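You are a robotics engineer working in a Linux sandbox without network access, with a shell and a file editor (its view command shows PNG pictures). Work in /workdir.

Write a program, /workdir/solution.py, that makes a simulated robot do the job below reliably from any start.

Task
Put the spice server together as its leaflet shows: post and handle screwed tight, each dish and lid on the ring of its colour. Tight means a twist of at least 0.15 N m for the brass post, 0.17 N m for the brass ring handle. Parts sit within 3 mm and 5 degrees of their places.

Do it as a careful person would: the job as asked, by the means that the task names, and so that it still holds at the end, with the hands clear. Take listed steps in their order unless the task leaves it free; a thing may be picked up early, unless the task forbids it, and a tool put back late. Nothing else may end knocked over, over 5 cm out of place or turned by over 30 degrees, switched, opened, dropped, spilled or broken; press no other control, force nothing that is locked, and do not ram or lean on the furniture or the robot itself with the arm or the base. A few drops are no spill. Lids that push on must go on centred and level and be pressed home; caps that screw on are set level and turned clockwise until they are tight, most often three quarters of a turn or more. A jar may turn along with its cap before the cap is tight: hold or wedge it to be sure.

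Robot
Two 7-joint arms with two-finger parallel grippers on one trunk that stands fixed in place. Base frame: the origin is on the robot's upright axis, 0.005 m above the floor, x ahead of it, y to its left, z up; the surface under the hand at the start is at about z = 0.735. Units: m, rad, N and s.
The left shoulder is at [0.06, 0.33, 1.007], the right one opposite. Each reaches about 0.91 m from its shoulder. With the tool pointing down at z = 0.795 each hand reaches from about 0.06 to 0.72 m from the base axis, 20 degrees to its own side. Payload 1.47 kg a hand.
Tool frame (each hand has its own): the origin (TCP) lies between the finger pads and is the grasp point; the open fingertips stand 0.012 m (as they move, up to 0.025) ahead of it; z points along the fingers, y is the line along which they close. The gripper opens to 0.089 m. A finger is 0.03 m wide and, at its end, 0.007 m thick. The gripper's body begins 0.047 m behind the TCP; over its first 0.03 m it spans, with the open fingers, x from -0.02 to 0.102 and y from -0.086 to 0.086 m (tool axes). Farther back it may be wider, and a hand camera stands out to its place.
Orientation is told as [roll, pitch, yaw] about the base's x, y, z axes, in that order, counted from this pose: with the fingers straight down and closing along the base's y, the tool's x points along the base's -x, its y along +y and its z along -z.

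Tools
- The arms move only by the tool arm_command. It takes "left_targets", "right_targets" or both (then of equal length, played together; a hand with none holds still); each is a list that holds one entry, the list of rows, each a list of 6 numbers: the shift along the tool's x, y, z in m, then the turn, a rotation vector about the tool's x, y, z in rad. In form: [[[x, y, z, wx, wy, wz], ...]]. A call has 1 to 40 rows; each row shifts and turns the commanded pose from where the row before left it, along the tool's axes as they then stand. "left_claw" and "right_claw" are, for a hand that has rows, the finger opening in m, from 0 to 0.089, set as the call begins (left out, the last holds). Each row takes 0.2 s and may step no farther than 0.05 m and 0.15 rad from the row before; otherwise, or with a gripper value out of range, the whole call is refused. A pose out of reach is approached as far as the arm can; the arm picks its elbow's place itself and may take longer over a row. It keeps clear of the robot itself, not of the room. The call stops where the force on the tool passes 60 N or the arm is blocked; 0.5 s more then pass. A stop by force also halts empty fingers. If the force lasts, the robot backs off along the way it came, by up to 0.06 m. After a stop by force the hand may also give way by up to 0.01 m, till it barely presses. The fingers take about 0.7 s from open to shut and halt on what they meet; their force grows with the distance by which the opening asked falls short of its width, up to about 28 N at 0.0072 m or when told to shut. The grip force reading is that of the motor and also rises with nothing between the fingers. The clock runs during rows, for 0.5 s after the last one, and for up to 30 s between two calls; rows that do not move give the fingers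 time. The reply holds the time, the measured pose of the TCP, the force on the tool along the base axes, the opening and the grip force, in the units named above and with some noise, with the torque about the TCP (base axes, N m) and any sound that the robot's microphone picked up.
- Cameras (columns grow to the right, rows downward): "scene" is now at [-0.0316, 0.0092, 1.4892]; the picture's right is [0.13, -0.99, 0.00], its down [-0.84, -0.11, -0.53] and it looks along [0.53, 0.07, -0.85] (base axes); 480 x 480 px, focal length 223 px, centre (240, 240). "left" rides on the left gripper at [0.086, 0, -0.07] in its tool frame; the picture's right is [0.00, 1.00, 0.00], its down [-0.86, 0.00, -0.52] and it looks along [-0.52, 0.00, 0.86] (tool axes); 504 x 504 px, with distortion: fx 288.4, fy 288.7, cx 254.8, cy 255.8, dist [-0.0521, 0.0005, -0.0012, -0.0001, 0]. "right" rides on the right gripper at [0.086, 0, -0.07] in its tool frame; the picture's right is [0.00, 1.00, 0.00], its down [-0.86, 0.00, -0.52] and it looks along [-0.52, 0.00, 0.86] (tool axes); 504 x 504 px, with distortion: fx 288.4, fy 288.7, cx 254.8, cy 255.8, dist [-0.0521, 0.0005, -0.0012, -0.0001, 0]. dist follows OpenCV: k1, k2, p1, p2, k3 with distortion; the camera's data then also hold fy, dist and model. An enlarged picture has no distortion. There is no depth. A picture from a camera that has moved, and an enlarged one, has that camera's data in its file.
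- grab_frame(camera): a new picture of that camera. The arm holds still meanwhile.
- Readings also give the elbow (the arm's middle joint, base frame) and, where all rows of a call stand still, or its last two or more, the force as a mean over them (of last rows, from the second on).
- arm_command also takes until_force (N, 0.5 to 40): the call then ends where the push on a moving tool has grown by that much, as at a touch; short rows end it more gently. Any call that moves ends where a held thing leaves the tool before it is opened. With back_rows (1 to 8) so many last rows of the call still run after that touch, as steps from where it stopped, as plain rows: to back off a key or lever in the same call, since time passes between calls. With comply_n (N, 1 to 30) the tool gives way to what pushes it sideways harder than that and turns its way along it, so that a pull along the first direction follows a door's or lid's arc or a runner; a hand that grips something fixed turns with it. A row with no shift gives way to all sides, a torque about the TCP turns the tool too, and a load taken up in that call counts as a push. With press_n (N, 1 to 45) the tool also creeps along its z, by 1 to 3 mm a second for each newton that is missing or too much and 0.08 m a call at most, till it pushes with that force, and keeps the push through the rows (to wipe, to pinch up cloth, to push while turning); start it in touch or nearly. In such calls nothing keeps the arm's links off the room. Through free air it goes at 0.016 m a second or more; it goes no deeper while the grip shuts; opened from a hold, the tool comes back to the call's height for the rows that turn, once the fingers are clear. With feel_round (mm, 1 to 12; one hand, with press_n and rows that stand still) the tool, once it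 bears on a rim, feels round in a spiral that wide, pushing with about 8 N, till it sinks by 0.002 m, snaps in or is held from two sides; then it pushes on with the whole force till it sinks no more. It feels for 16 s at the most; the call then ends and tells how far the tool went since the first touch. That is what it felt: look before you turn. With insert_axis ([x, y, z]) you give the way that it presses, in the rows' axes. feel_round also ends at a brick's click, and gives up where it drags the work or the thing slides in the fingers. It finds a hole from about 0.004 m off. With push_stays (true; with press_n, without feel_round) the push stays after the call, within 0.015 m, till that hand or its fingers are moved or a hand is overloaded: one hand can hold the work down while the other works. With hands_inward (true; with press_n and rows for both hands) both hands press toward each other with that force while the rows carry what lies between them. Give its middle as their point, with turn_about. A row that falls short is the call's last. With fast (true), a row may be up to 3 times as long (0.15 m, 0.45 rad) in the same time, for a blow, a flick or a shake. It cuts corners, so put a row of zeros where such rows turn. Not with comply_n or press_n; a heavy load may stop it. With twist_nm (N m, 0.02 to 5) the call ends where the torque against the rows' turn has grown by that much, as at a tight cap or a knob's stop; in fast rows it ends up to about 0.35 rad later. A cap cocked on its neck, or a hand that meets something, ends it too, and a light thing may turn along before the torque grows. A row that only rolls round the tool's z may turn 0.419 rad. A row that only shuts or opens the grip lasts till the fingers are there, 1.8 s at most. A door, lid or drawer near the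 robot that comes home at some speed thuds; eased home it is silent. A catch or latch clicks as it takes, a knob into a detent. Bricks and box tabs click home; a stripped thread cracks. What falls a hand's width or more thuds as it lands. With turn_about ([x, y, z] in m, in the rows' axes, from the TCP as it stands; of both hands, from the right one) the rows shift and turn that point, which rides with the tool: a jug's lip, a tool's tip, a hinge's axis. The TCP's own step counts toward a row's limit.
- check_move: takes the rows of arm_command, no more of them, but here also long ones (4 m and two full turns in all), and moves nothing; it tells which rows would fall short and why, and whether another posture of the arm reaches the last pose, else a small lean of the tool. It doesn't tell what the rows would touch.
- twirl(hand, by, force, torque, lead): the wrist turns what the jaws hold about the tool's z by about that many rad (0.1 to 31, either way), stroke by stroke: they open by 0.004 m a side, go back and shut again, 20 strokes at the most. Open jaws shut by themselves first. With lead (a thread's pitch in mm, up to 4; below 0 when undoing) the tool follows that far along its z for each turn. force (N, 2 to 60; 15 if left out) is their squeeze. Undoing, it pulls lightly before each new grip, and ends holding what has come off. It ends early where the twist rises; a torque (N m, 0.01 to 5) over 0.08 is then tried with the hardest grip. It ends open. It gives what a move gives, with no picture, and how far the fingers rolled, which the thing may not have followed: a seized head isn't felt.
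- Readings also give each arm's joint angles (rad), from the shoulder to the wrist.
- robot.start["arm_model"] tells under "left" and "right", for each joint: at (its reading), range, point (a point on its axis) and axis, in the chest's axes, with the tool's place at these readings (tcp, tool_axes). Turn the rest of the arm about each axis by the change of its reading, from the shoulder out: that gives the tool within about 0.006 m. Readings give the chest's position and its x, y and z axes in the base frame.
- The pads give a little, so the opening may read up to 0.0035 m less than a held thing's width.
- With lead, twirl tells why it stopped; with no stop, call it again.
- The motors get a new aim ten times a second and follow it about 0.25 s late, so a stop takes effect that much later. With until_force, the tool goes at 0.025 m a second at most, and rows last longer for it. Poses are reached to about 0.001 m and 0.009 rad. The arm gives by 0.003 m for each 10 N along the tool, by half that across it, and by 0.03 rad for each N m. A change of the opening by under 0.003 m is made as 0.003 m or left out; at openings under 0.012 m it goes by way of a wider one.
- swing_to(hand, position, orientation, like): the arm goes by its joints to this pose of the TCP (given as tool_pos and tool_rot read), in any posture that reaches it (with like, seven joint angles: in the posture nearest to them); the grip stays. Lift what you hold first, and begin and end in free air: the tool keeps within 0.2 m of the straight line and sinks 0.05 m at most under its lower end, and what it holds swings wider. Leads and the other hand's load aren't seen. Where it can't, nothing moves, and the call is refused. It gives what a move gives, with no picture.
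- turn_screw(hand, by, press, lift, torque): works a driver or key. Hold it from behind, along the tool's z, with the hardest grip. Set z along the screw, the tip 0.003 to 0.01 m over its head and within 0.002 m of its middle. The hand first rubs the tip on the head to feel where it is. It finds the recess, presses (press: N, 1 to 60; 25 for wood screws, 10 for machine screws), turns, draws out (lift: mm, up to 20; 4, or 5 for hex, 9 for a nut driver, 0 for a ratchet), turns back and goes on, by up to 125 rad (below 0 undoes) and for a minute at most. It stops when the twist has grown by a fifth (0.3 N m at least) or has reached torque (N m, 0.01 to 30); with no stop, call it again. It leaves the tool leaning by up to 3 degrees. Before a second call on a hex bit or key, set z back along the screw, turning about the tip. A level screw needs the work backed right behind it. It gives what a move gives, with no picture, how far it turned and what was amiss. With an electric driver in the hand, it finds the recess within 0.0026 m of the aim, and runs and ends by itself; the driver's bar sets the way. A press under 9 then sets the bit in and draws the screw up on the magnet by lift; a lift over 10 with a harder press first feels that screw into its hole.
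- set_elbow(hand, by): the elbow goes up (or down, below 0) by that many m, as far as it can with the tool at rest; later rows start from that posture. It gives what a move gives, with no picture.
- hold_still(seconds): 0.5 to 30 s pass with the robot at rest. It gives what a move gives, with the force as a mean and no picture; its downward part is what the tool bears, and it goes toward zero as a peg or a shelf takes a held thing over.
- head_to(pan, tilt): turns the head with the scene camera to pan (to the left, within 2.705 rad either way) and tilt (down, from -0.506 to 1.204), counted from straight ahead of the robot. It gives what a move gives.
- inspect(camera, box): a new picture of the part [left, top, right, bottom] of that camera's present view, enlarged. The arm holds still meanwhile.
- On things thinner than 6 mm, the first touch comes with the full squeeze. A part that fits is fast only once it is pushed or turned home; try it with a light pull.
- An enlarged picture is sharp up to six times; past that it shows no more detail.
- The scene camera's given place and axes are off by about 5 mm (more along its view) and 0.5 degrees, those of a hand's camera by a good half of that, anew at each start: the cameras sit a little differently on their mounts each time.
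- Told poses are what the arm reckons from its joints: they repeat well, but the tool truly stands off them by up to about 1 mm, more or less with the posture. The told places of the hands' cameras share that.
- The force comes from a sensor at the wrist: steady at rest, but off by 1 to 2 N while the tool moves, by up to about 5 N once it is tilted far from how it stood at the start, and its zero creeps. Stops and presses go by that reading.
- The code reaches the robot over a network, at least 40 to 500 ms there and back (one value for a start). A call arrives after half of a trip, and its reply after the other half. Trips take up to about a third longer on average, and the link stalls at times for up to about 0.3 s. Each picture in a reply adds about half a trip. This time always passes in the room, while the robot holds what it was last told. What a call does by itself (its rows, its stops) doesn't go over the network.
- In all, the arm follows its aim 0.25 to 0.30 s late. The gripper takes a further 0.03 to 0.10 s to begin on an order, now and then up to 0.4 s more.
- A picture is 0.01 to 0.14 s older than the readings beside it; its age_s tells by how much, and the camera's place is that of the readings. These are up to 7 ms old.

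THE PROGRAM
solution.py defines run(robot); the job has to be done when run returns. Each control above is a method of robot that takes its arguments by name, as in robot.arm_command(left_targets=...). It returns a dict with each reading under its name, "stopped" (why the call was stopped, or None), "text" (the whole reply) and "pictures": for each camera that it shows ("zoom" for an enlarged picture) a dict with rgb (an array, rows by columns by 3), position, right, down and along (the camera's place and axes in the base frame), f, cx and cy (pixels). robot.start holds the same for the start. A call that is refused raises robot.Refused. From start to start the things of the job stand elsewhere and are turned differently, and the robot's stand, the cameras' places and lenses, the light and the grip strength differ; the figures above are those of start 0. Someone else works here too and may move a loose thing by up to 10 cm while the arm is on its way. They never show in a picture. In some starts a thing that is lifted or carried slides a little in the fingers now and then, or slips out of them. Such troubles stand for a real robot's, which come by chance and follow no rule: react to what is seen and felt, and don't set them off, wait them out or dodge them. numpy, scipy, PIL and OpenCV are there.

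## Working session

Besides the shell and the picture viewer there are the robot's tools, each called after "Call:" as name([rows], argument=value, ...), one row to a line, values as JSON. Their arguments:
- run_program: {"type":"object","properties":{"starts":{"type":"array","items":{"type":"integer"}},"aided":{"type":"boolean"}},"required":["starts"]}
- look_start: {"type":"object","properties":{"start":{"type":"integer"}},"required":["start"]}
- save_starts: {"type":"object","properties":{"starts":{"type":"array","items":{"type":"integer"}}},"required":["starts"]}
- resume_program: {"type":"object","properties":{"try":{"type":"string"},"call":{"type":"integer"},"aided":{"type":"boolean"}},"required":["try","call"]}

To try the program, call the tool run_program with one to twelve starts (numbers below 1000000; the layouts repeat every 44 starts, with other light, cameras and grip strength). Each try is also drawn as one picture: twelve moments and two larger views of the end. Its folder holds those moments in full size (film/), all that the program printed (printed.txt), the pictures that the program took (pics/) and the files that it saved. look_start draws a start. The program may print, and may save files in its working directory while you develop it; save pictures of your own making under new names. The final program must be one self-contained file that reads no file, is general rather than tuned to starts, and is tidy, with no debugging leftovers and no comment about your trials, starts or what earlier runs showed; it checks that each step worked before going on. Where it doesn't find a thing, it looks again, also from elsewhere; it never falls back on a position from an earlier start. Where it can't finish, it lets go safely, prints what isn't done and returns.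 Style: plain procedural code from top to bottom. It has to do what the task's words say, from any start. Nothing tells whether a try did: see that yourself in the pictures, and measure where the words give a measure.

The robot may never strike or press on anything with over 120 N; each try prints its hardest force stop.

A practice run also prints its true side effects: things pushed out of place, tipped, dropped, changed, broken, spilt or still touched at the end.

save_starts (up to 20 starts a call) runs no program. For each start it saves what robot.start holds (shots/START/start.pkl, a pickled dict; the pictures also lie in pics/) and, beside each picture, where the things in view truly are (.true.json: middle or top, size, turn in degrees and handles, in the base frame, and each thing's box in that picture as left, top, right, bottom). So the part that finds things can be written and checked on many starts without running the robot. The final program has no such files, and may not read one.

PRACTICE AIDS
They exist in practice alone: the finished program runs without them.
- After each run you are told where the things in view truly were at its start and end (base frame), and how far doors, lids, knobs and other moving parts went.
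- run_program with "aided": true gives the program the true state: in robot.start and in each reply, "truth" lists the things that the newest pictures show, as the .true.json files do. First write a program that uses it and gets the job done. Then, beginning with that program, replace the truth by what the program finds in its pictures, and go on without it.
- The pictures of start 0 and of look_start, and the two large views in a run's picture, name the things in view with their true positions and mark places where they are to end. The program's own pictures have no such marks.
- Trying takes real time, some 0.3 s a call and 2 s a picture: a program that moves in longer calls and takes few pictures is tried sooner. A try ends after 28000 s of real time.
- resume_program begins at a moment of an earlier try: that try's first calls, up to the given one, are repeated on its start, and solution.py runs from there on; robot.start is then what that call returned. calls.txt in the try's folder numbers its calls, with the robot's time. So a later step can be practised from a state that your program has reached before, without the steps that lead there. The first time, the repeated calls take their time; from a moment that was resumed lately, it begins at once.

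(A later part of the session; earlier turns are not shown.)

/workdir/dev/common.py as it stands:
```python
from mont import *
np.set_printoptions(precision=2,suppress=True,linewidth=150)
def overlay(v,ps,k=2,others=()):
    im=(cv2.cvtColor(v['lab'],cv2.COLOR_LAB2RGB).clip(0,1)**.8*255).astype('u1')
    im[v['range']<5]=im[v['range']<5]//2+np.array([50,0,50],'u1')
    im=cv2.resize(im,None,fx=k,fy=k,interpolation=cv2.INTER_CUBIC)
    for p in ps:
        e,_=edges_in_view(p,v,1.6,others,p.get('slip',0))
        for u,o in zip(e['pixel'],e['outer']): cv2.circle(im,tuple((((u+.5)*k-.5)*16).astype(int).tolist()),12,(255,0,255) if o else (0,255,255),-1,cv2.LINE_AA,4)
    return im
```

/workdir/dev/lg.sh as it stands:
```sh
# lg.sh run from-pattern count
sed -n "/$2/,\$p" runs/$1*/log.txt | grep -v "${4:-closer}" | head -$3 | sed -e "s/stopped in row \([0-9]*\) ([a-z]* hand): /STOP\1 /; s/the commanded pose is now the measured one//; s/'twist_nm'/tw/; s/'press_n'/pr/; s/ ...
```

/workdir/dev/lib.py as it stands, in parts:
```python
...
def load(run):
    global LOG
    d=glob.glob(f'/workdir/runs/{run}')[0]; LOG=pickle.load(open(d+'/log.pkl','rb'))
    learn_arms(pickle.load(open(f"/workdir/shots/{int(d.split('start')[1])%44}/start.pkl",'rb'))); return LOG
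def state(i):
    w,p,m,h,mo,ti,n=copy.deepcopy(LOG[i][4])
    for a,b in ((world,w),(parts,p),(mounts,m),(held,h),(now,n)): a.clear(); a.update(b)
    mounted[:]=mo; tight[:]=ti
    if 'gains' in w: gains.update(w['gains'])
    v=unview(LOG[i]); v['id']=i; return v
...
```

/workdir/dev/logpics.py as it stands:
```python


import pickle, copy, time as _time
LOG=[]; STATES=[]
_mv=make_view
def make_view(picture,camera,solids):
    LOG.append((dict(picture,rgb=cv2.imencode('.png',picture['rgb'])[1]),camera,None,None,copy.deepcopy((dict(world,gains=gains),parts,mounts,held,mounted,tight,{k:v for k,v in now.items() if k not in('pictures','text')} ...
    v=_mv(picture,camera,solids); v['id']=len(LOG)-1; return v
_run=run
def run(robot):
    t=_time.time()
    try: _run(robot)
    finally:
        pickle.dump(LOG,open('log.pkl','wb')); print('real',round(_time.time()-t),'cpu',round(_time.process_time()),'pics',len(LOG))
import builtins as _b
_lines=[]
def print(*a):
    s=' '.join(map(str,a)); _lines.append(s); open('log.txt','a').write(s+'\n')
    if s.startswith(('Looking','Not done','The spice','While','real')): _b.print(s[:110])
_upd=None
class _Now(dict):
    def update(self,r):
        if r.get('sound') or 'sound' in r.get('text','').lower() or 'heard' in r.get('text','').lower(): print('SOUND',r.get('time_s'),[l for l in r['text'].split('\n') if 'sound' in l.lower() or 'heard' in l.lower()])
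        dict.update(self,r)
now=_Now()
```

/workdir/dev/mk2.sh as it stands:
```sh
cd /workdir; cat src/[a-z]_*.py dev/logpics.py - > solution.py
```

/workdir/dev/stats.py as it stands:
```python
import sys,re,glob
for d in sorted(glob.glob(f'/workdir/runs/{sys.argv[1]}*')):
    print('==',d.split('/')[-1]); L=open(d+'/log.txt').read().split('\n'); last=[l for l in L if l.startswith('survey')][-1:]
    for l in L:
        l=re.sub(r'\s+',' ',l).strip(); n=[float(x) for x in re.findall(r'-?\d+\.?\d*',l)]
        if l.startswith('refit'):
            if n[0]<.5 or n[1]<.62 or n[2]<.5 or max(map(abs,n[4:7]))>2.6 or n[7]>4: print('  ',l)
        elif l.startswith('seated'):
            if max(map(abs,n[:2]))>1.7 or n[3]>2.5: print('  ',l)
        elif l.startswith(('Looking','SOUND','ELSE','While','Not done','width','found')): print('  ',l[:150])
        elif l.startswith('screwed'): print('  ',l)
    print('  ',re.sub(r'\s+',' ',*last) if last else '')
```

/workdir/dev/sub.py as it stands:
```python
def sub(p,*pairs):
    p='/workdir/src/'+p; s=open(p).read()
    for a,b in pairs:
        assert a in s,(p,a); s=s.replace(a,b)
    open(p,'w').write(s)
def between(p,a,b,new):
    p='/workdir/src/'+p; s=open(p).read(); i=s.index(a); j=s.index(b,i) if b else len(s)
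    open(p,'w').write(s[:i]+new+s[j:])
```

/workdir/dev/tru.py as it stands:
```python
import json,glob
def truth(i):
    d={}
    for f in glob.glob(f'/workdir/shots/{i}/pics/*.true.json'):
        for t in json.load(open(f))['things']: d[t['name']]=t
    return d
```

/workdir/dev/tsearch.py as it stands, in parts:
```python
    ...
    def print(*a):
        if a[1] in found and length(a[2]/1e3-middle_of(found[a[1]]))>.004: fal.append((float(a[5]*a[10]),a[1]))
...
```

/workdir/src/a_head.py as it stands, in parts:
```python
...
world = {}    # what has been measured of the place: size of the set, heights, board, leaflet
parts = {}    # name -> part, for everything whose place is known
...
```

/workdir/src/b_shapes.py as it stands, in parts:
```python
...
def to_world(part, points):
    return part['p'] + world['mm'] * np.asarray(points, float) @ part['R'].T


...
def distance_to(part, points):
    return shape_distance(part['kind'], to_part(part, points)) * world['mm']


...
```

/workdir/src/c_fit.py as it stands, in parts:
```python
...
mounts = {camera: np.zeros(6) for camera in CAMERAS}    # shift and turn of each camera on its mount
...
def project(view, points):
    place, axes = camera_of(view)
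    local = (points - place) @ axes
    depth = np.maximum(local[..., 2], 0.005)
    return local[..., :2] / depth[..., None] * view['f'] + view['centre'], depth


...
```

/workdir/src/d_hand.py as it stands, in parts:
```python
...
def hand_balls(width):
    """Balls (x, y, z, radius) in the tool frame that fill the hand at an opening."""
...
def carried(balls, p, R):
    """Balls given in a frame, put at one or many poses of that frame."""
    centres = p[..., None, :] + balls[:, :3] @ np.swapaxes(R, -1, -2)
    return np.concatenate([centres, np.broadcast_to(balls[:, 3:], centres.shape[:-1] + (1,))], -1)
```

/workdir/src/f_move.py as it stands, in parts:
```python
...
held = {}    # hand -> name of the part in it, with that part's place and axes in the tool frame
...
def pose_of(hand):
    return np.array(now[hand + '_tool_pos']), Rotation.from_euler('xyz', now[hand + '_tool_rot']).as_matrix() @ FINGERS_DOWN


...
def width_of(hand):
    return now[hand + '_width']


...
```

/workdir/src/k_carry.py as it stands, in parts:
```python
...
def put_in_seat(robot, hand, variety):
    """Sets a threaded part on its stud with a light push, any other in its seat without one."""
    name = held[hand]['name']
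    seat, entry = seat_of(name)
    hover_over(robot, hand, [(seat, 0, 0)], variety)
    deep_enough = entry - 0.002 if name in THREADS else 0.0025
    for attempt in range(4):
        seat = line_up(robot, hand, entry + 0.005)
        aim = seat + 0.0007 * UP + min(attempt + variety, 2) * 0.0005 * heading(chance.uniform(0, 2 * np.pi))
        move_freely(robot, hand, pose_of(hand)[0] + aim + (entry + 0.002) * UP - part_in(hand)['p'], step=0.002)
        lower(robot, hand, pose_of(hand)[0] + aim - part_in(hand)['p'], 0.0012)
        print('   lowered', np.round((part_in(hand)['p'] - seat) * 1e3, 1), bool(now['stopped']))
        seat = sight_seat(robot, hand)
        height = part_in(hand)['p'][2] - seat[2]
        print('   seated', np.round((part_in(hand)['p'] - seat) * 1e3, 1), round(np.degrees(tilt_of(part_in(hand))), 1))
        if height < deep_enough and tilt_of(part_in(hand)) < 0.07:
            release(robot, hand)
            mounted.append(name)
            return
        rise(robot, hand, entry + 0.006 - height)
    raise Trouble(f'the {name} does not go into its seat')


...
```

```bash
cd /workdir; cp -r src dev/src_033; python3 dev/stats.py 033 2>&1 | grep -v "screwed\|survey" | cut -c1-110 | head -70; sh dev/lg.sh 033_start270 '^green dish' 60 'closer\|refit stand' | cut -c1-100 | grep -v "refit green dish 0.[89]"
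```

```text
== 033_start266
   refit blue dish 0.49 0.57 0.64 1.08 [-0.3 -0.1 0. ] 0.0 218
== 033_start268
   seated [-0.3 -1.9 0.7] 0.2
== 033_start270
   refit green dish 0.69 0.61 0.91 0.65 [-1.7 -1.4 -1.6] 2.9 125
   Looking again: the green dish does not go into its seat.
   refit green dish 0.68 0.7 0.78 0.82 [-0.6 0.1 -0.7] 5.6 173
   ELSEWHERE right [ 0.57 -0.04 0.33 2.01 -0.01 0.95 0.12] [ 0.91 -0.04 0. 2.01 -0.03 0.95 0.13]
   refit green lid 0.86 0.87 0.88 1.95 [ 3. 4.4 -1.1] 6.1 230
== 033_start272
== 033_start274
== 033_start277
== 033_start280
   refit handle 0.94 0.94 0.95 1.0 [-0.6 -1.2 -2.9] 1.4 85
   refit handle 0.86 0.88 0.84 0.46 [-1.3 -1.3 -3.4] 1.0 87
   Looking again: a move ended early: stopped in row 5 (left hand): the held thing left the tool; the commande
== 033_start283
== 033_start285
   refit handle 0.99 0.97 0.95 0.86 [ 0.4 -0.6 -0.7] 5.6 72
   refit blue dish 0.14 0.25 0.16 0.83 [44.7 6.2 32.2] 36.5 145
   Looking again: the blue dish is not where it was.
== 033_start286
   refit stand 0.61 0.61 0.95 1.15 [ 0.3 -0.1 -0. ] 0.2 170
   refit stand 0.59 0.57 0.94 0.57 [ 0.1 -0.8 -0. ] 0.1 212
== 033_start287
green dish 672.7
 plan green dish left 0.5 13.0 (57, 71)
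 refit green dish 0.77 0.87 0.83 1.0 [ 0.3 0.2 -0.2] 0.2 124
 down False [0.5 0.6 0.8] False [ 0.1 0.1 -0.1] 8.7
 refit green dish 0.69 0.61 0.91 0.65 [-1.7 -1.4 -1.6] 2.9 125
 refit green dish 0.79 0.85 0.86 1.25 [-1.9 -1.5 1.1] 3.0 128
 line up [-1.9 -0.5 48.7] 3.0
 refit green dish 0.76 0.82 0.85 1.17 [ 0.1 -0. 0.1] 0.2 131
 line up [ 0.6 -0.3 0. ] 0.3
 lowered [ 0.2 -0.2 4.9] True
 refit green dish 0.77 0.83 0.87 1.1 [ 0.4 -0.8 0.9] 0.3 134
 seated [ 0.9 -1. 5.9] 0.5
 refit green dish 0.7 0.81 0.85 1.16 [-0.3 0.5 -0.3] 0.3 137
 line up [ 0.3 -0.8 0.9] 0.3
 lowered [ 0.8 -0.6 5.6] True
 refit green dish 0.76 0.82 0.86 1.13 [ 0.4 -0.2 0.3] 0.4 140
 seated [ 1.3 -0.8 6. ] 0.5
 refit green dish 0.72 0.81 0.85 1.13 [-0. -0.2 -0.3] 0.3 143
 line up [ 0.9 -0.4 0.8] 0.2
 lowered [0.9 0.7 5.1] True
 refit green dish 0.73 0.8 0.86 1.13 [-0.4 0.6 0.2] 0.2 146
 seated [ 1.4 -0.2 6.1] 0.3
 line up [ 1.1 0.1 -0.8] 3.2
 line up [ 0.9 -0.1 0.1] 0.4
 lowered [-0.3 0.5 3.4] True
 refit green dish 0.71 0.68 0.83 1.17 [-0.1 -0.4 -0.2] 0.4 155
 seated [-0.9 0.2 3.8] 0.6
Looking again: the green dish does not go into its seat.
survey 786.5 ss:0.00 bd:0.39 bl:0.54 gl:0.63 yl:0.50 pp:[0.2 0.1 0. ]0.0 hh:[-0.1 0.2 -0.2]0.6 yd:[ 
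green dish 786.5
 refit green dish 0.65 0.64 0.76 1.26 [ 1.9 -0.7 0.4] 3.5 167
 line up [ 1.3 -0.1 47.6] 3.7
 refit green dish 0.66 0.67 0.8 1.2 [ 0. -0.2 0.6] 0.3 170
 line up [ 0.6 -0. 1.2] 0.4
 lowered [-0.3 0. 1.1] False
 refit green dish 0.68 0.7 0.78 0.82 [-0.6 0.1 -0.7] 5.6 173
 seated [-0.3 -0.3 0.5] 0.6
survey 837.8 ss:0.00 bd:0.39 bl:0.54 gl:0.62 yl:0.66 pp:[0.2 0.1 0. ]0.0 hh:[-0.1 0.2 -0.2]0.6 yd:[ 
blue dish 837.8
 plan blue dish left 0.5 -13.0 (57, 71)
 refit blue dish 0.76 0.87 0.83 1.0 [ 0.5 0. -0.7] 1.2 183
 refit blue dish 0.75 0.87 0.84 1.0 [ 0. -0. 0.] 0.1 183
 refit blue dish 0.79 0.89 0.74 1.0 [-0.4 0.1 -0.7] 0.3 184
 refit blue dish 0.76 0.88 0.79 2.0 [ 0. -0.1 0. ] 0.0 184
 down False [-0.4 -0.1 0.2] False [0.2 0.3 0.1] 14.1
 refit blue dish 0.87 0.94 0.65 0.65 [-0.5 -0.2 -0.7] 0.2 185
 refit blue dish 0.69 0.83 0.78 1.35 [-0.5 0.2 -0.3] 0.2 188
 line up [-0.9 1.1 46.6] 0.2
 refit blue dish 0.77 0.85 0.76 1.58 [ 0.7 -0.1 0.2] 0.2 191
 line up [1.2 0.3 0.4] 0.2
 lowered [-0.2 0.5 1. ] False
 refit blue dish 0.7 0.82 0.77 1.11 [-0.7 0. 0.1] 0.2 194
 seated [-0.5 0.2 1.2] 0.6
survey 906.3 ss:0.00 bl:0.53 gl:0.62 yl:0.65 pp:[0.2 0.1 0. ]0.0 hh:[-0.1 0.2 -0.2]0.6 yd:[ 0.1 -0.7
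yellow lid 906.3
```

```bash
cd /workdir && cat dev/show.py | head -20; python3 dev/show.py 033_start270 3 330 132 133 134 171 172 173
```

```text
exec(open('/workdir/dev/lib.py').read())
# usage: show.py run cols size id...   (overlay uses the state logged at the next picture group if id ends with +)
load(sys.argv[1]); ims=[]
for a in sys.argv[4:]:
    i=int(a.rstrip('+r')); v=state(i)
    ps=list(parts.values())+[part_in(h) for h in held]
    if a.endswith('r'): v['range'][:]=10; ims.append(overlay(v,[],2)); continue
    ps=[p for p in ps if border(v,middle_of(p))>-.1]
    im=overlay(v,[],2)
    for p in ps:
        e,_=edges_in_view(p,v,1.6,[o for o in ps if o is not p])
        for u,o in zip(e['pixel'],e['outer']): cv2.circle(im,tuple((((u+.5)*2-.5)*16).astype(int).tolist()),20,(255,0,255) if o else (0,255,255),-1,cv2.LINE_AA,4)
    cv2.putText(im,f"{i} {v['camera']}",(10,40),0,1.3,(255,255,255),3); ims.append(im)
mont(ims,'/tmp/m.png',int(sys.argv[2]),int(sys.argv[3]))
```

View /tmp/m.png

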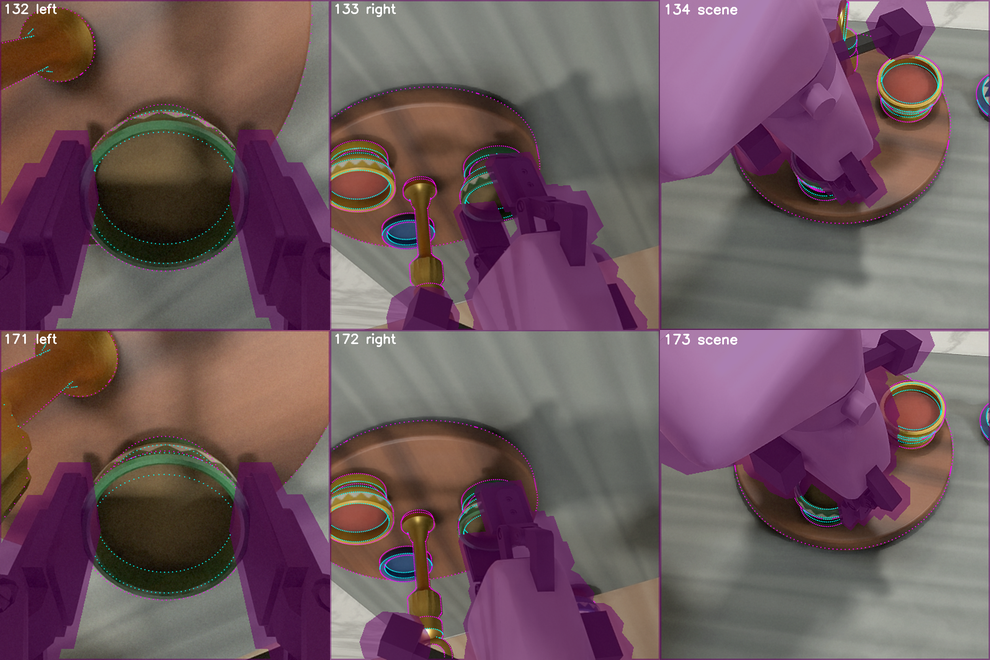

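```bash
cd /workdir && cat > /tmp/a.py <<'E'
exec(open('/workdir/dev/lib.py').read())
load('033_start270')
for i in (132,138,144,153,171):
    state(i); h='left'; p,R=pose_of(h); B=hand_balls(width_of(h)); b=carried(B,p,R)
    out=[]
    for n,pt in parts.items():
        d=distance_to(pt,b[:,:3])-b[:,3]; k=np.argmin(d)
        if d[k]<.025: out.append((n,round(d[k]*1e3,1),np.round(B[k]*1e3).tolist()))
    print(i,out, now['left_contact_force'], now['left_wrist_torque'], np.round((to_world(parts['handle'],[0,0,50])-p)@R*1e3), np.round(R[:,2],2), np.round(held[h]['p']*1e3,1), width_of(h))
E
python3 /tmp/a.py; grep -n "" runs/033_start270/calls.txt | sed -n '1,2p' | cut -c1-200
```

```text
132 [('stand', np.float64(11.7), [-15.0, 28.0, 22.0, 0.0]), ('post', np.float64(23.0), [15.0, -35.0, 22.0, 0.0]), ('handle', np.float64(18.7), [14.0, -35.0, -82.0, 20.0])] [0.1, 0.4, -0.3] [0.01, 0.02, 0.02] [ 73. -42. -90.] [ 0.18 -0.16 -0.97] [-7.8  0.2 37.3] 0.0568
138 [('stand', np.float64(11.9), [-15.0, 28.0, 22.0, 0.0]), ('post', np.float64(22.8), [15.0, -35.0, 22.0, 0.0]), ('handle', np.float64(18.4), [95.0, 0.0, -85.0, 22.0])] [-0.1, 0.4, -0.7] [-0.05, -0.01, 0.03] [ 74. -41. -90.] [ 0.18 -0.17 -0.97] [-7.4  0.3 36.8] 0.0568
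144 [('stand', np.float64(11.8), [-15.0, 28.0, 22.0, 0.0]), ('post', np.float64(23.4), [15.0, -35.0, 22.0, 0.0]), ('handle', np.float64(17.0), [95.0, 0.0, -85.0, 22.0])] [-1.3, -1.1, 0.2] [-0.1, 0.02, 0.02] [ 75. -39. -90.] [ 0.18 -0.17 -0.97] [-6.9  0.3 36.9] 0.0568
153 [('stand', np.float64(11.8), [-15.0, 28.0, 22.0, 0.0]), ('post', np.float64(22.4), [15.0, -35.0, 22.0, 0.0]), ('handle', np.float64(14.8), [14.0, -35.0, -82.0, 20.0])] [2.5, -1.1, 0.9] [-0.07, -0.02, 0.02] [ 69. -41. -94.] [ 0.15 -0.14 -0.98] [-8.6 -0.1 37.7] 0.0568
171 [('stand', np.float64(9.3), [-8.0, 28.0, 23.0, 0.0]), ('post', np.float64(23.7), [13.0, -24.0, -60.0, 14.0]), ('handle', np.float64(14.6), [14.0, -35.0, -82.0, 20.0])] [0.4, 0.3, -0.2] [-0.1, -0.01, 0.02] [  68.  -32. -102.] [ 0.11 -0.06 -0.99] [-6.2  0.  37.4] 0.0563
1:1 1.1 s hold_still
2:2 7.1 s swing_to
```

```bash
cd /workdir && python3 - <<'E'
exec(open('dev/sub.py').read())
sub('k_carry.py',("min(attempt + variety, 2) * 0.0005","min(attempt + variety, 3) * 0.0005"))
E
cat > dev/final.py <<'E'
import glob,re,sys
src=''.join(open(f).read() for f in sorted(glob.glob('/workdir/src/[a-z]_*.py')))
keep=("print(f'While letting go","print('Not done","print('The spice server","print(f'Looking again")
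out=[l for l in src.split('\n') if 'print(' not in l or any(k in l for k in keep)]
open(sys.argv[1],'w').write('\n'.join(out).rstrip()+'\n')
E
python3 dev/final.py /tmp/final.py; python3 -m pyflakes /tmp/final.py 2>&1 | head; python3 -c "compile(open('/tmp/final.py').read(),'f','exec')"; awk 'length>120' /tmp/final.py | wc -l; wc -l /tmp/final.py; sh dev/mk2.sh </dev/null
```

```text
python3.13: No module named pyflakes
11
1865 /tmp/final.py
```

Call:
run_program(starts=[290,292,293,295,296,298,299,302,303,305])

```text
start 290: the program ran to its end; ended at 1032 s after 685 calls; force stops 0; side effects: none; picture: runs/034_start290/film.png
truly, at the start (base frame, m): round cedar stand middle [0.505, -0.05, 0.769], turned 1.0 degrees; blue salt dish middle [0.442, 0.249, 0.768], turned 10.0 degrees; small blue cone lid middle [0.599, -0.243, 0.778], turned 67.0 degrees; green cumin dish middle [0.595, 0.232, 0.768], turned -133.0 degrees; small green cone lid middle [0.343, 0.005, 0.778], turned -23.0 degrees; yellow paprika dish middle [0.305, 0.136, 0.768], turned -73.0 degrees; small yellow cone lid middle [0.303, -0.197, 0.778], turned 118.0 degrees; brass post middle [0.439, -0.237, 0.762], turned 177.0 degrees; brass ring handle middle [0.45, 0.138, 0.76], turned 88.0 degrees; grey wooden board middle [0.437, 0.002, 0.746], turned -91.0 degrees; crank knob middle [0.571, -0.474, 0.756], turned -90.0 degrees; red napkin middle [0.699, -0.3, 0.765], its own corners [[0.746, -0.208, 0.742], [0.676, -0.27, 0.741], [0.685, -0.413, 0.741], [0.753, -0.26, 0.741]], 17% lying open; spice server leaflet middle [0.752, 0.042, 0.873], turned -91.0 degrees; hopper cover middle [0.676, -0.47, 0.749], turned -90.0 degrees; mill drawer middle [0.572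, -0.569, 0.756], turned -90.0 degrees
truly, at the end (base frame, m): round cedar stand middle [0.501, -0.052, 0.769], turned -12.0 degrees; blue salt dish middle [0.455, -0.012, 0.787], turned 56.0 degrees; small blue cone lid middle [0.455, -0.012, 0.822], turned 68.0 degrees; green cumin dish middle [0.489, -0.112, 0.787], turned -43.0 degrees; small green cone lid middle [0.49, -0.112, 0.822], turned -49.0 degrees; yellow paprika dish middle [0.559, -0.033, 0.787], turned -28.0 degrees; small yellow cone lid middle [0.559, -0.033, 0.822], turned 88.0 degrees; brass post middle [0.501, -0.052, 0.826], turned 111.0 degrees; brass ring handle middle [0.501, -0.052, 0.893], turned -29.0 degrees
Looking again: a move ended early: stopped in row 8 (left hand): the held thing left the tool; the commanded p
The spice server is put together.
real 1392 cpu 194 pics 254

start 292: the program ran to its end; ended at 1142 s after 659 calls; force stops 0; side effects: none; picture: runs/034_start292/film.png
truly, at the start (base frame, m): round cedar stand middle [0.585, 0.038, 0.759], turned -117.0 degrees; blue salt dish middle [0.384, 0.093, 0.758], turned 157.0 degrees; small blue cone lid middle [0.623, -0.197, 0.769], turned 168.0 degrees; green cumin dish middle [0.63, 0.251, 0.758], turned 78.0 degrees; small green cone lid middle [0.472, -0.124, 0.769], turned -140.0 degrees; yellow paprika dish middle [0.419, 0.178, 0.758], turned 71.0 degrees; small yellow cone lid middle [0.309, -0.168, 0.769], turned 6.0 degrees; brass post middle [0.674, 0.174, 0.756], turned -101.0 degrees; brass ring handle middle [0.546, 0.211, 0.751], turned 29.0 degrees; grey wooden board middle [0.499, 0.036, 0.738], turned -102.0 degrees; crank knob middle [0.556, -0.462, 0.748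], turned -100.0 degrees; red napkin middle [0.71, -0.31, 0.757], its own corners [[0.772, -0.227, 0.734], [0.693, -0.277, 0.733], [0.678, -0.419, 0.733], [0.77, -0.279, 0.733]], 17% lying open
truly, at the end (base frame, m): round cedar stand middle [0.586, 0.039, 0.759], turned -130.0 degrees; blue salt dish middle [0.642, 0.06, 0.777], turned -156.0 degrees; small blue cone lid middle [0.643, 0.06, 0.811], turned 78.0 degrees; green cumin dish middle [0.541, 0.077, 0.777], turned 3.0 degrees; small green cone lid middle [0.541, 0.076, 0.811], turned -63.0 degrees; yellow paprika dish middle [0.576, -0.02, 0.777], turned 56.0 degrees; small yellow cone lid middle [0.575, -0.02, 0.811], turned -25.0 degrees; brass post middle [0.586, 0.039, 0.815], turned -24.0 degrees; brass ring handle middle [0.586, 0.039, 0.88], turned 20.0 degrees
Looking again: the blue dish is not where it was.
The spice server is put together.
real 1451 cpu 168 pics 242

start 293: the program ran to its end; ended at 1172 s after 678 calls; force stops 0; side effects: none; picture: runs/034_start293/film.png
truly, at the start (base frame, m): round cedar stand middle [0.46, 0.174, 0.762], turned -174.0 degrees; blue salt dish middle [0.304, 0.332, 0.761], turned 33.0 degrees; small blue cone lid middle [0.55, -0.059, 0.763], turned -122.0 degrees; green cumin dish middle [0.532, 0.366, 0.761], turned -113.0 degrees; small green cone lid middle [0.444, -0.039, 0.772], turned 72.0 degrees; yellow paprika dish middle [0.571, 0.465, 0.748], turned -87.0 degrees; small yellow cone lid middle [0.311, -0.033, 0.772], turned 145.0 degrees; brass post middle [0.304, 0.441, 0.745], turned 94.0 degrees; brass ring handle middle [0.256, 0.093, 0.75], turned -37.0 degrees; spice server leaflet middle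 [0.782, 0.264, 0.865], turned -79.0 degrees; grey wooden board middle [0.414, 0.192, 0.738], turned -85.0 degrees; green tea glass middle [0.722, 0.558, 0.777], turned -85.0 degrees; crank knob middle [0.584, -0.283, 0.748], turned -86.0 degrees
truly, at the end (base frame, m): round cedar stand middle [0.461, 0.177, 0.762], turned -176.0 degrees; blue salt dish middle [0.52, 0.148, 0.782], turned 3.0 degrees; small blue cone lid middle [0.52, 0.148, 0.819], turned -78.0 degrees; green cumin dish middle [0.456, 0.243, 0.782], turned -51.0 degrees; small green cone lid middle [0.456, 0.242, 0.819], turned 71.0 degrees; yellow paprika dish middle [0.406, 0.14, 0.782], turned -116.0 degrees; small yellow cone lid middle [0.406, 0.14, 0.819], turned -155.0 degrees; brass post middle [0.461, 0.177, 0.823], turned -90.0 degrees; brass ring handle middle [0.461, 0.177, 0.895], turned -51.0 degrees; grey wooden board middle [0.414, 0.192, 0.738], turned -85.0 degrees
Looking again: the green dish is not where it was.
The spice server is put together.
real 1559 cpu 298 pics 262

start 295: the program ran to its end; ended at 1065 s after 651 calls; force stops 0; side effects: none; picture: runs/034_start295/film.png
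truly, at the start (base frame, m): round cedar stand middle [0.529, 0.045, 0.76], turned -172.0 degrees; blue salt dish middle [0.379, 0.304, 0.759], turned 155.0 degrees; small blue cone lid middle [0.531, -0.185, 0.77], turned -143.0 degrees; green cumin dish middle [0.576, 0.323, 0.759], turned 21.0 degrees; small green cone lid middle [0.438, -0.198, 0.77], turned 103.0 degrees; yellow paprika dish middle [0.302, 0.211, 0.759], turned 138.0 degrees; small yellow cone lid middle [0.315, -0.163, 0.77], turned -25.0 degrees; brass post middle [0.342, 0.101, 0.756], turned 108.0 degrees; brass ring handle middle [0.298, -0.071, 0.751], turned -57.0 degrees; grey wooden board middle [0.431, 0.063, 0.737], turned -91.0 degrees; spice server leaflet middle [0.805, 0.085, 0.864], turned -93.0 degrees; crank knob middle [0.566, -0.428, 0.747], turned -91.0 degrees; red napkin middle [0.695, -0.254, 0.756], its own corners [[0.743, -0.162, 0.733], [0.672, -0.224, 0.732], [0.68, -0.367, 0.732], [0.749, -0.214, 0.732]], 17% lying open
truly, at the end (base frame, m): round cedar stand middle [0.528, 0.044, 0.76], turned -173.0 degrees; blue salt dish middle [0.589, 0.02, 0.779], turned 140.0 degrees; small blue cone lid middle [0.589, 0.021, 0.816], turned -174.0 degrees; green cumin dish middle [0.521, 0.109, 0.779], turned -24.0 degrees; small green cone lid middle [0.521, 0.109, 0.816], turned 163.0 degrees; yellow paprika dish middle [0.477, 0.005, 0.779], turned 79.0 degrees; small yellow cone lid middle [0.477, 0.006, 0.816], turned -116.0 degrees; brass post middle [0.528, 0.044, 0.82], turned -146.0 degrees; brass ring handle middle [0.528, 0.044, 0.891], turned 108.0 degrees
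The spice server is put together.
real 1360 cpu 152 pics 237

start 296: the program ran to its end; ended at 1031 s after 649 calls; force stops 0; side effects: none; picture: runs/034_start296/film.png
truly, at the start (base frame, m): round cedar stand middle [0.543, -0.017, 0.773], turned 80.0 degrees; blue salt dish middle [0.494, 0.16, 0.772], turned 79.0 degrees; small blue cone lid middle [0.513, -0.248, 0.782], turned -98.0 degrees; green cumin dish middle [0.638, 0.225, 0.772], turned -88.0 degrees; small green cone lid middle [0.434, -0.159, 0.782], turned 96.0 degrees; yellow paprika dish middle [0.375, 0.014, 0.772], turned -88.0 degrees; small yellow cone lid middle [0.317, -0.183, 0.782], turned 105.0 degrees; brass post middle [0.391, -0.23, 0.769], turned 63.0 degrees; brass ring handle middle [0.438, 0.217, 0.765], turned 60.0 degrees; grey wooden board middle [0.479, -0.003, 0.751], turned -96.0 degrees; red napkin middle [0.676, -0.336, 0.769], its own corners [[0.738, -0.253, 0.746], [0.658, -0.304, 0.745], [0.644, -0.446, 0.745], [0.736, -0.306, 0.745]], 17% lying open; crank knob middle [0.522, -0.488, 0.761], turned -99.0 degrees; spice server leaflet middle [0.815, -0.022, 0.877], turned -102.0 degrees
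truly, at the end (base frame, m): round cedar stand middle [0.544, -0.015, 0.773], turned 78.0 degrees; blue salt dish middle [0.504, -0.06, 0.791], turned 124.0 degrees; small blue cone lid middle [0.505, -0.06, 0.825], turned -84.0 degrees; green cumin dish middle [0.602, -0.027, 0.791], turned -72.0 degrees; small green cone lid middle [0.602, -0.028, 0.825], turned 155.0 degrees; yellow paprika dish middle [0.525, 0.042, 0.791], turned -29.0 degrees; small yellow cone lid middle [0.525, 0.042, 0.825], turned 120.0 degrees; brass post middle [0.544, -0.015, 0.829], turned -13.0 degrees; brass ring handle middle [0.544, -0.015, 0.894], turned 62.0 degrees
The spice server is put together.
real 1365 cpu 210 pics 240

start 298: the program ran to its end; ended at 1043 s after 637 calls; force stops 0; side effects: none; picture: runs/034_start298/film.png
truly, at the start (base frame, m): round cedar stand middle [0.56, 0.118, 0.774], turned 75.0 degrees; blue salt dish middle [0.514, 0.293, 0.773], turned -30.0 degrees; small blue cone lid middle [0.383, 0.142, 0.783], turned 81.0 degrees; green cumin dish middle [0.637, 0.358, 0.773], turned -132.0 degrees; small green cone lid middle [0.481, -0.078, 0.783], turned -98.0 degrees; yellow paprika dish middle [0.415, 0.308, 0.773], turned 110.0 degrees; small yellow cone lid middle [0.384, -0.116, 0.783], turned -77.0 degrees; brass post middle [0.414, 0.392, 0.767], turned 6.0 degrees; brass ring handle middle [0.355, -0.026, 0.766], turned -154.0 degrees; grey wooden board middle [0.505, 0.124, 0.752], turned -98.0 degrees
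truly, at the end (base frame, m): round cedar stand middle [0.559, 0.119, 0.774], turned 75.0 degrees; blue salt dish middle [0.517, 0.077, 0.792], turned -29.0 degrees; small blue cone lid middle [0.517, 0.077, 0.827], turned 79.0 degrees; green cumin dish middle [0.617, 0.104, 0.792], turned 78.0 degrees; small green cone lid middle [0.616, 0.104, 0.827], turned -141.0 degrees; yellow paprika dish middle [0.543, 0.178, 0.792], turned -10.0 degrees; small yellow cone lid middle [0.543, 0.177, 0.827], turned -47.0 degrees; brass post middle [0.559, 0.119, 0.83], turned -148.0 degrees; brass ring handle middle [0.559, 0.119, 0.896], turned -16.0 degrees; grey wooden board middle [0.505, 0.124, 0.752], turned -98.0 degrees; crank knob middle [0.561, -0.394, 0.762], turned -99.0 degrees
The spice server is put together.
real 1366 cpu 159 pics 231

start 299: the simulator could not run this start; take another

start 302: the program ran to its end; ended at 1039 s after 659 calls; force stops 0; side effects: none; picture: runs/034_start302/film.png
truly, at the start (base frame, m): round cedar stand middle [0.646, 0.13, 0.76], turned -85.0 degrees; blue salt dish middle [0.484, 0.103, 0.759], turned 108.0 degrees; small blue cone lid middle [0.727, -0.094, 0.769], turned -15.0 degrees; green cumin dish middle [0.701, 0.296, 0.759], turned -170.0 degrees; small green cone lid middle [0.61, -0.047, 0.769], turned 165.0 degrees; yellow paprika dish middle [0.455, 0.259, 0.759], turned 81.0 degrees; small yellow cone lid middle [0.502, -0.152, 0.762], turned 132.0 degrees; brass post middle [0.523, 0.176, 0.756], turned 6.0 degrees; brass ring handle middle [0.473, 0.002, 0.751], turned 179.0 degrees; grey wooden board middle [0.603, 0.126, 0.737], turned -85.0 degrees;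 crank knob middle [0.749, -0.378, 0.748], turned -88.0 degrees; mill drawer middle [0.754, -0.473, 0.747], turned -88.0 degrees; red napkin middle [0.871, -0.199, 0.755], its own corners [[0.915, -0.105, 0.732], [0.847, -0.17, 0.731], [0.861, -0.312, 0.731], [0.923, -0.157, 0.731]], 17% lying open; hopper cover middle [0.854, -0.369, 0.74], turned -88.0 degrees
truly, at the end (base frame, m): round cedar stand middle [0.645, 0.13, 0.76], turned -85.0 degrees; blue salt dish middle [0.67, 0.186, 0.778], turned -162.0 degrees; small blue cone lid middle [0.671, 0.187, 0.814], turned -75.0 degrees; green cumin dish middle [0.582, 0.124, 0.778], turned 174.0 degrees; small green cone lid middle [0.582, 0.124, 0.814], turned -180.0 degrees; yellow paprika dish middle [0.68, 0.079, 0.778], turned 51.0 degrees; small yellow cone lid middle [0.68, 0.08, 0.814], turned -78.0 degrees; brass post middle [0.645, 0.13, 0.818], turned 167.0 degrees; brass ring handle middle [0.645, 0.13, 0.886], turned -113.0 degrees
The spice server is put together.
real 1353 cpu 180 pics 234

start 303: the program ran to its end; ended at 963 s after 627 calls; force stops 0; side effects: none; picture: runs/034_start303/film.png
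truly, at the start (base frame, m): round cedar stand middle [0.539, 0.128, 0.774], turned -98.0 degrees; blue salt dish middle [0.362, 0.158, 0.773], turned -29.0 degrees; small blue cone lid middle [0.649, -0.049, 0.779], turned -102.0 degrees; green cumin dish middle [0.381, 0.263, 0.773], turned -173.0 degrees; small green cone lid middle [0.474, -0.102, 0.783], turned 157.0 degrees; yellow paprika dish middle [0.641, 0.356, 0.773], turned -11.0 degrees; small yellow cone lid middle [0.596, -0.149, 0.778], turned -166.0 degrees; brass post middle [0.694, 0.084, 0.759], turned -32.0 degrees; brass ring handle middle [0.468, 0.003, 0.766], turned 148.0 degrees; crank knob middle [0.571, -0.37, 0.764], turned -98.0 degrees; grey wooden board middle [0.497, 0.134, 0.752], turned -98.0 degrees; mill drawer middle [0.56, -0.465, 0.765], turned -98.0 degrees; red napkin middle [0.72, -0.214, 0.772], its own corners [[0.778, -0.128, 0.748], [0.701, -0.181, 0.747], [0.691, -0.324, 0.747], [0.778, -0.181, 0.747]], 17% lying open; hopper cover middle [0.675, -0.379, 0.756], turned -98.0 degrees
truly, at the end (base frame, m): round cedar stand middle [0.539, 0.128, 0.774], turned -105.0 degrees; blue salt dish middle [0.582, 0.171, 0.792], turned 46.0 degrees; small blue cone lid middle [0.582, 0.17, 0.827], turned 123.0 degrees; green cumin dish middle [0.481, 0.143, 0.792], turned -83.0 degrees; small green cone lid middle [0.48, 0.144, 0.827], turned 171.0 degrees; yellow paprika dish middle [0.555, 0.071, 0.792], turned -56.0 degrees; small yellow cone lid middle [0.555, 0.071, 0.827], turned 1.0 degrees; brass post middle [0.539, 0.128, 0.83], turned 27.0 degrees; brass ring handle middle [0.539, 0.128, 0.896], turned 56.0 degrees; grey wooden board middle [0.497, 0.134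, 0.752], turned -98.0 degrees; crank knob middle [0.571, -0.37, 0.764], turned -98.0 degrees
The spice server is put together.
real 1206 cpu 147 pics 225

start 305: the program ran to its end; ended at 1327 s after 693 calls; force stops 0; side effects: none; picture: runs/034_start305/film.png
truly, at the start (base frame, m): round cedar stand middle [0.461, 0.121, 0.778], turned 170.0 degrees; blue salt dish middle [0.356, 0.369, 0.777], turned 21.0 degrees; small blue cone lid middle [0.564, -0.065, 0.788], turned 31.0 degrees; green cumin dish middle [0.526, 0.393, 0.777], turned 109.0 degrees; small green cone lid middle [0.404, -0.139, 0.782], turned 174.0 degrees; yellow paprika dish middle [0.247, 0.394, 0.777], turned -113.0 degrees; small yellow cone lid middle [0.283, -0.115, 0.788], turned 155.0 degrees; brass post middle [0.318, 0.017, 0.774], turned -5.0 degrees; brass ring handle middle [0.252, 0.086, 0.769], turned -12.0 degrees; grey wooden board middle [0.401, 0.15, 0.755], turned -86.0 degrees; spice server leaflet middle [0.745, 0.203, 0.881], turned -85.0 degrees; crank knob middle [0.57, -0.33, 0.764], turned -86.0 degrees; red napkin middle [0.686, -0.148, 0.773], its own corners [[0.728, -0.053, 0.75], [0.662, -0.12, 0.749], [0.68, -0.261, 0.749], [0.738, -0.104, 0.749]], 17% lying open; mill drawer middle [0.578, -0.425, 0.764], turned -86.0 degrees; hopper cover middle [0.675, -0.319, 0.758], turned -86.0 degrees
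truly, at the end (base frame, m): round cedar stand middle [0.461, 0.12, 0.778], turned 167.0 degrees; blue salt dish middle [0.508, 0.076, 0.797], turned -9.0 degrees; small blue cone lid middle [0.507, 0.077, 0.834], turned 45.0 degrees; green cumin dish middle [0.476, 0.182, 0.797], turned 94.0 degrees; small green cone lid middle [0.476, 0.182, 0.834], turned -145.0 degrees; yellow paprika dish middle [0.4, 0.1, 0.797], turned 88.0 degrees; small yellow cone lid middle [0.401, 0.101, 0.834], turned -162.0 degrees; brass post middle [0.461, 0.12, 0.838], turned -173.0 degrees; brass ring handle middle [0.461, 0.12, 0.908], turned 175.0 degrees; grey wooden board middle [0.401, 0.15, 0.755], turned -87.0 degrees; crank knob middle [0.57, -0.33, 0.764], turned -86.0 degrees
Looking again: a swing ended early: stopped (left hand): the held thing left the tool; the commanded pose is n
The spice server is put together.
real 1698 cpu 247 pics 255
```

```bash
cd /workdir; ls -la runs/034_start299 runs/029_start255 2>&1 | head -20; python3 dev/stats.py 034 2>&1 | grep -v "screwed\|survey" | cut -c1-110 | head -50; df -h /workdir | tail -1
```

```text
ls: cannot access 'runs/034_start299': No such file or directory
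ls: cannot access 'runs/029_start255': No such file or directory
== 034_start290
   Looking again: a move ended early: stopped in row 8 (left hand): the held thing left the tool; the commande
   refit green dish 0.5 0.65 0.46 1.22 [ 0.6 1.2 -0. ] 0.0 223
== 034_start292
   refit green dish 0.67 0.6 0.8 1.13 [ 0.6 0.2 -2. ] 4.0 134
   seated [ 0.1 2.1 -1.4] 3.8
   refit blue dish 0.07 0.07 0.66 1.0 [ 5.1 -3.5 18.7] 7.1 145
   Looking again: the blue dish is not where it was.
   refit blue dish 0.53 0.6 0.63 0.83 [0.4 1.1 0. ] 0.0 232
== 034_start293
   refit post 0.92 0.91 0.98 0.49 [2.4 1.1 0.8] 4.4 52
   refit green dish 0.23 0.27 0.01 1.0 [-3.5 -8.9 3.8] 21.9 144
   Looking again: the green dish is not where it was.
== 034_start295
   refit green dish 0.8 0.9 0.91 1.14 [ 0.9 -1.1 1.8] 4.1 137
== 034_start296
   refit green dish 0.64 0.74 0.48 1.06 [-1. 0.7 -0. ] 0.0 209
   refit blue lid 0.73 0.76 0.8 1.73 [-0.5 0.3 0.3] 5.1 224
   refit blue dish 0.48 0.64 0.65 0.86 [-0.7 1.2 -0. ] 0.0 227
   refit blue dish 0.59 0.58 0.57 0.76 [ 1.1 0.1 -0. ] 0.0 230
== 034_start298
   refit handle 1.0 0.98 0.92 0.85 [-0.7 -0.6 -0.8] 5.3 78
== 034_start302
   refit blue dish 0.8 0.68 0.88 0.65 [ 2.3 2.7 -2.8] 4.3 152
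   refit blue dish 0.79 0.88 0.91 1.08 [ 1.9 -1.9 2.7] 3.7 155
   refit blue dish 0.61 0.59 0.68 1.05 [ 0.4 -0.2 -0. ] 0.0 224
== 034_start303
   refit handle 0.99 0.98 0.98 0.86 [-0.4 -0.2 0.4] 5.0 72
== 034_start305
   refit handle 0.99 0.95 0.95 1.0 [-0.3 0.7 -0.4] 7.6 82
   refit yellow dish 0.87 0.94 0.94 1.0 [-1.6 2.7 -0.1] 0.3 111
   SOUND 808.4 ['heard: thud']
   Looking again: a swing ended early: stopped (left hand): the held thing left the tool; the commanded pose i
   refit yellow dish 0.82 0.92 0.95 1.0 [-1.2 3. -0.1] 0.4 168
/dev/vda        252G   12G   71G  14% /
```

Call:
save_starts(starts=[299,255,79,123])

```text
start 299: the simulator could not run this start; take another
start 255: the simulator could not run this start; take another
shots/79: start.pkl, pics/000_scene.true.json, pics/000_right.true.json, pics/000_left.true.json
start 123: the simulator could not run this start; take another
```

```bash
cd /workdir && cat > /tmp/b.py <<'E'
exec(open('/workdir/dev/lib.py').read())
ims=[];ends=[]
for d in sorted(glob.glob('runs/03[34]_start*')):
    load(d.split('/')[1]); v=state(len(LOG)-1)
    e=[x for x in LOG[-3:] if x[1]=='scene'][-1]; ends.append(cv2.resize(cv2.imdecode(e[0]['rgb'],1),(200,200),interpolation=cv2.INTER_AREA))
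    lf=copy.deepcopy(world['leaflet']); M=copy.deepcopy(mounts)
    if len(ims)<8:
        v=state(0); mounts.update(M)
        g=lf['p']+np.stack(np.meshgrid(np.linspace(-.27,.27,500),np.linspace(.28,0,230),[0]),-1)[:,:,0]@lf['R'].T
        ims.append(cv2.remap(cv2.imdecode(LOG[0][0]['rgb'],1),project(v,g)[0].astype(np.float32),None,cv2.INTER_CUBIC))
cv2.imwrite('/tmp/m.png',np.vstack([np.hstack(ends[i:i+5]) for i in range(0,20,5)])[...,::-1])
cv2.imwrite('/tmp/l.png',np.vstack([np.hstack(ims[i:i+2]) for i in range(0,8,2)])[...,::-1])
E
python3 /tmp/b.py
```

```text
(no output)
```

View /tmp/m.png

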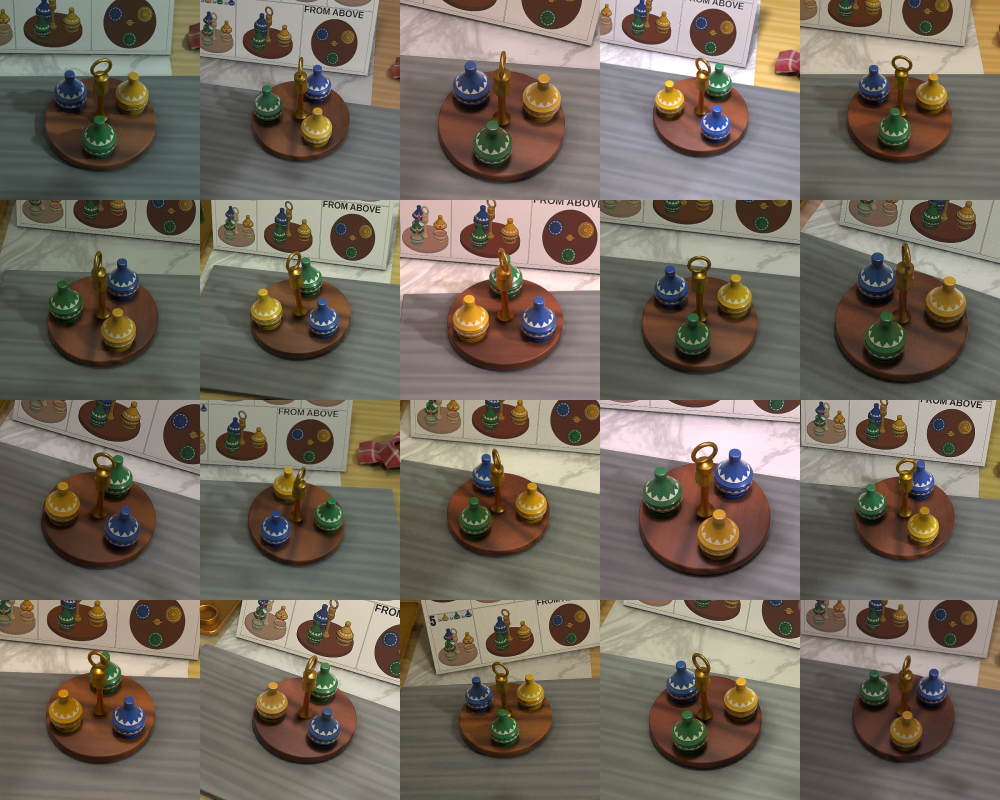

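View /tmp/l.png

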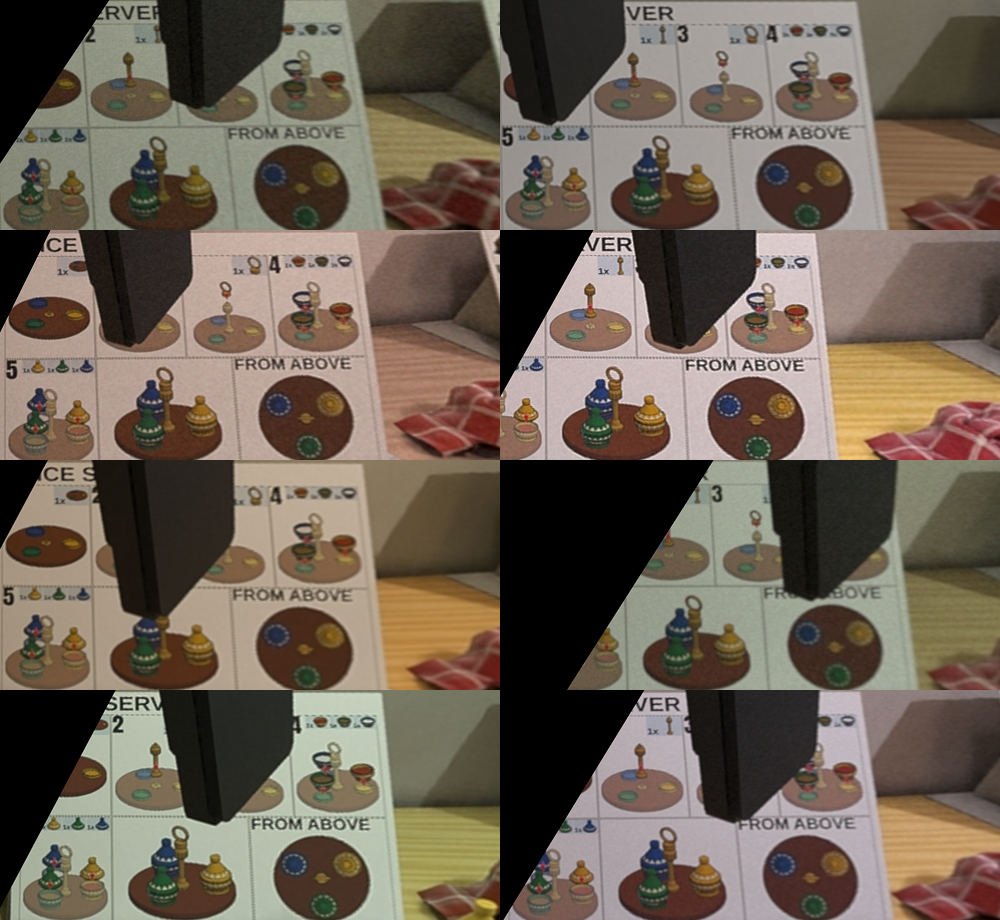

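```bash
cd /workdir; diff -rq src dev/src_033; python3 dev/final.py /tmp/final.py; awk 'length>120 {print NR": "length": "$0}' /tmp/final.py | cut -c1-150
```

```text
Files src/k_carry.py and dev/src_033/k_carry.py differ
129: 123:                    + painted('band', (29.1, 23.2, 1)) + painted('glaze', (28.9, 30.8), (28, 32), (26.3, 32), (25.5, 31, 1))
349: 122:         shown = np.maximum(0, np.sum(area * unit(camera_of(view)[0] - point), 1)) * in_sight(view, point, [part, *others])
581: 121:         step = wish + columns @ np.linalg.solve(jacobian @ columns + 1e-4 * np.eye(6), miss[..., None] - jacobian @ wish)
685: 124:     return np.array(now[hand + '_tool_pos']), Rotation.from_euler('xyz', now[hand + '_tool_rot']).as_matrix() @ FINGERS_DOWN
1029: 122:     best = [max(group, key=lambda view: (min(round(border(view, point), 2), 0.05), view['f'])) for group in by_eye(views)]
1048: 121:     shown = 0.2 + np.mean([seen_at(group, [paint_match(view['hsv'], paint) * unlike_table(view) - 0.2 for view in group],
1054: 123:     merit = (shown / (0.1 + ndimage.uniform_filter(shown, (30, 30, 1))))[peaks] / (1 + (np.maximum(outside, 0) / 0.1) ** 2)
1118: 125:     found = max((fit_nearby(pose, near, 0.005, others_of(name, part)) for pose in [part] + [end_for_end] * (name == 'post')),
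1395: 123:     grips = dict(grip, open=grip['loose'], p=np.tile(grip['p'], (len(poses), 1)), R=np.tile(grip['R'], (len(poses), 1, 1)))
1469: 128:         if floor_gap(hand, grip, p, R) < -0.0025 or clearance(hand, carried(hand_balls(grip['open']), p, R), [name], False) < 0:
1653: 126:     swept = np.hstack([carried(hand_balls(job['open']), *forward(other, job['hovers'])[:2]), arm_balls(other, job['hovers'])])
```

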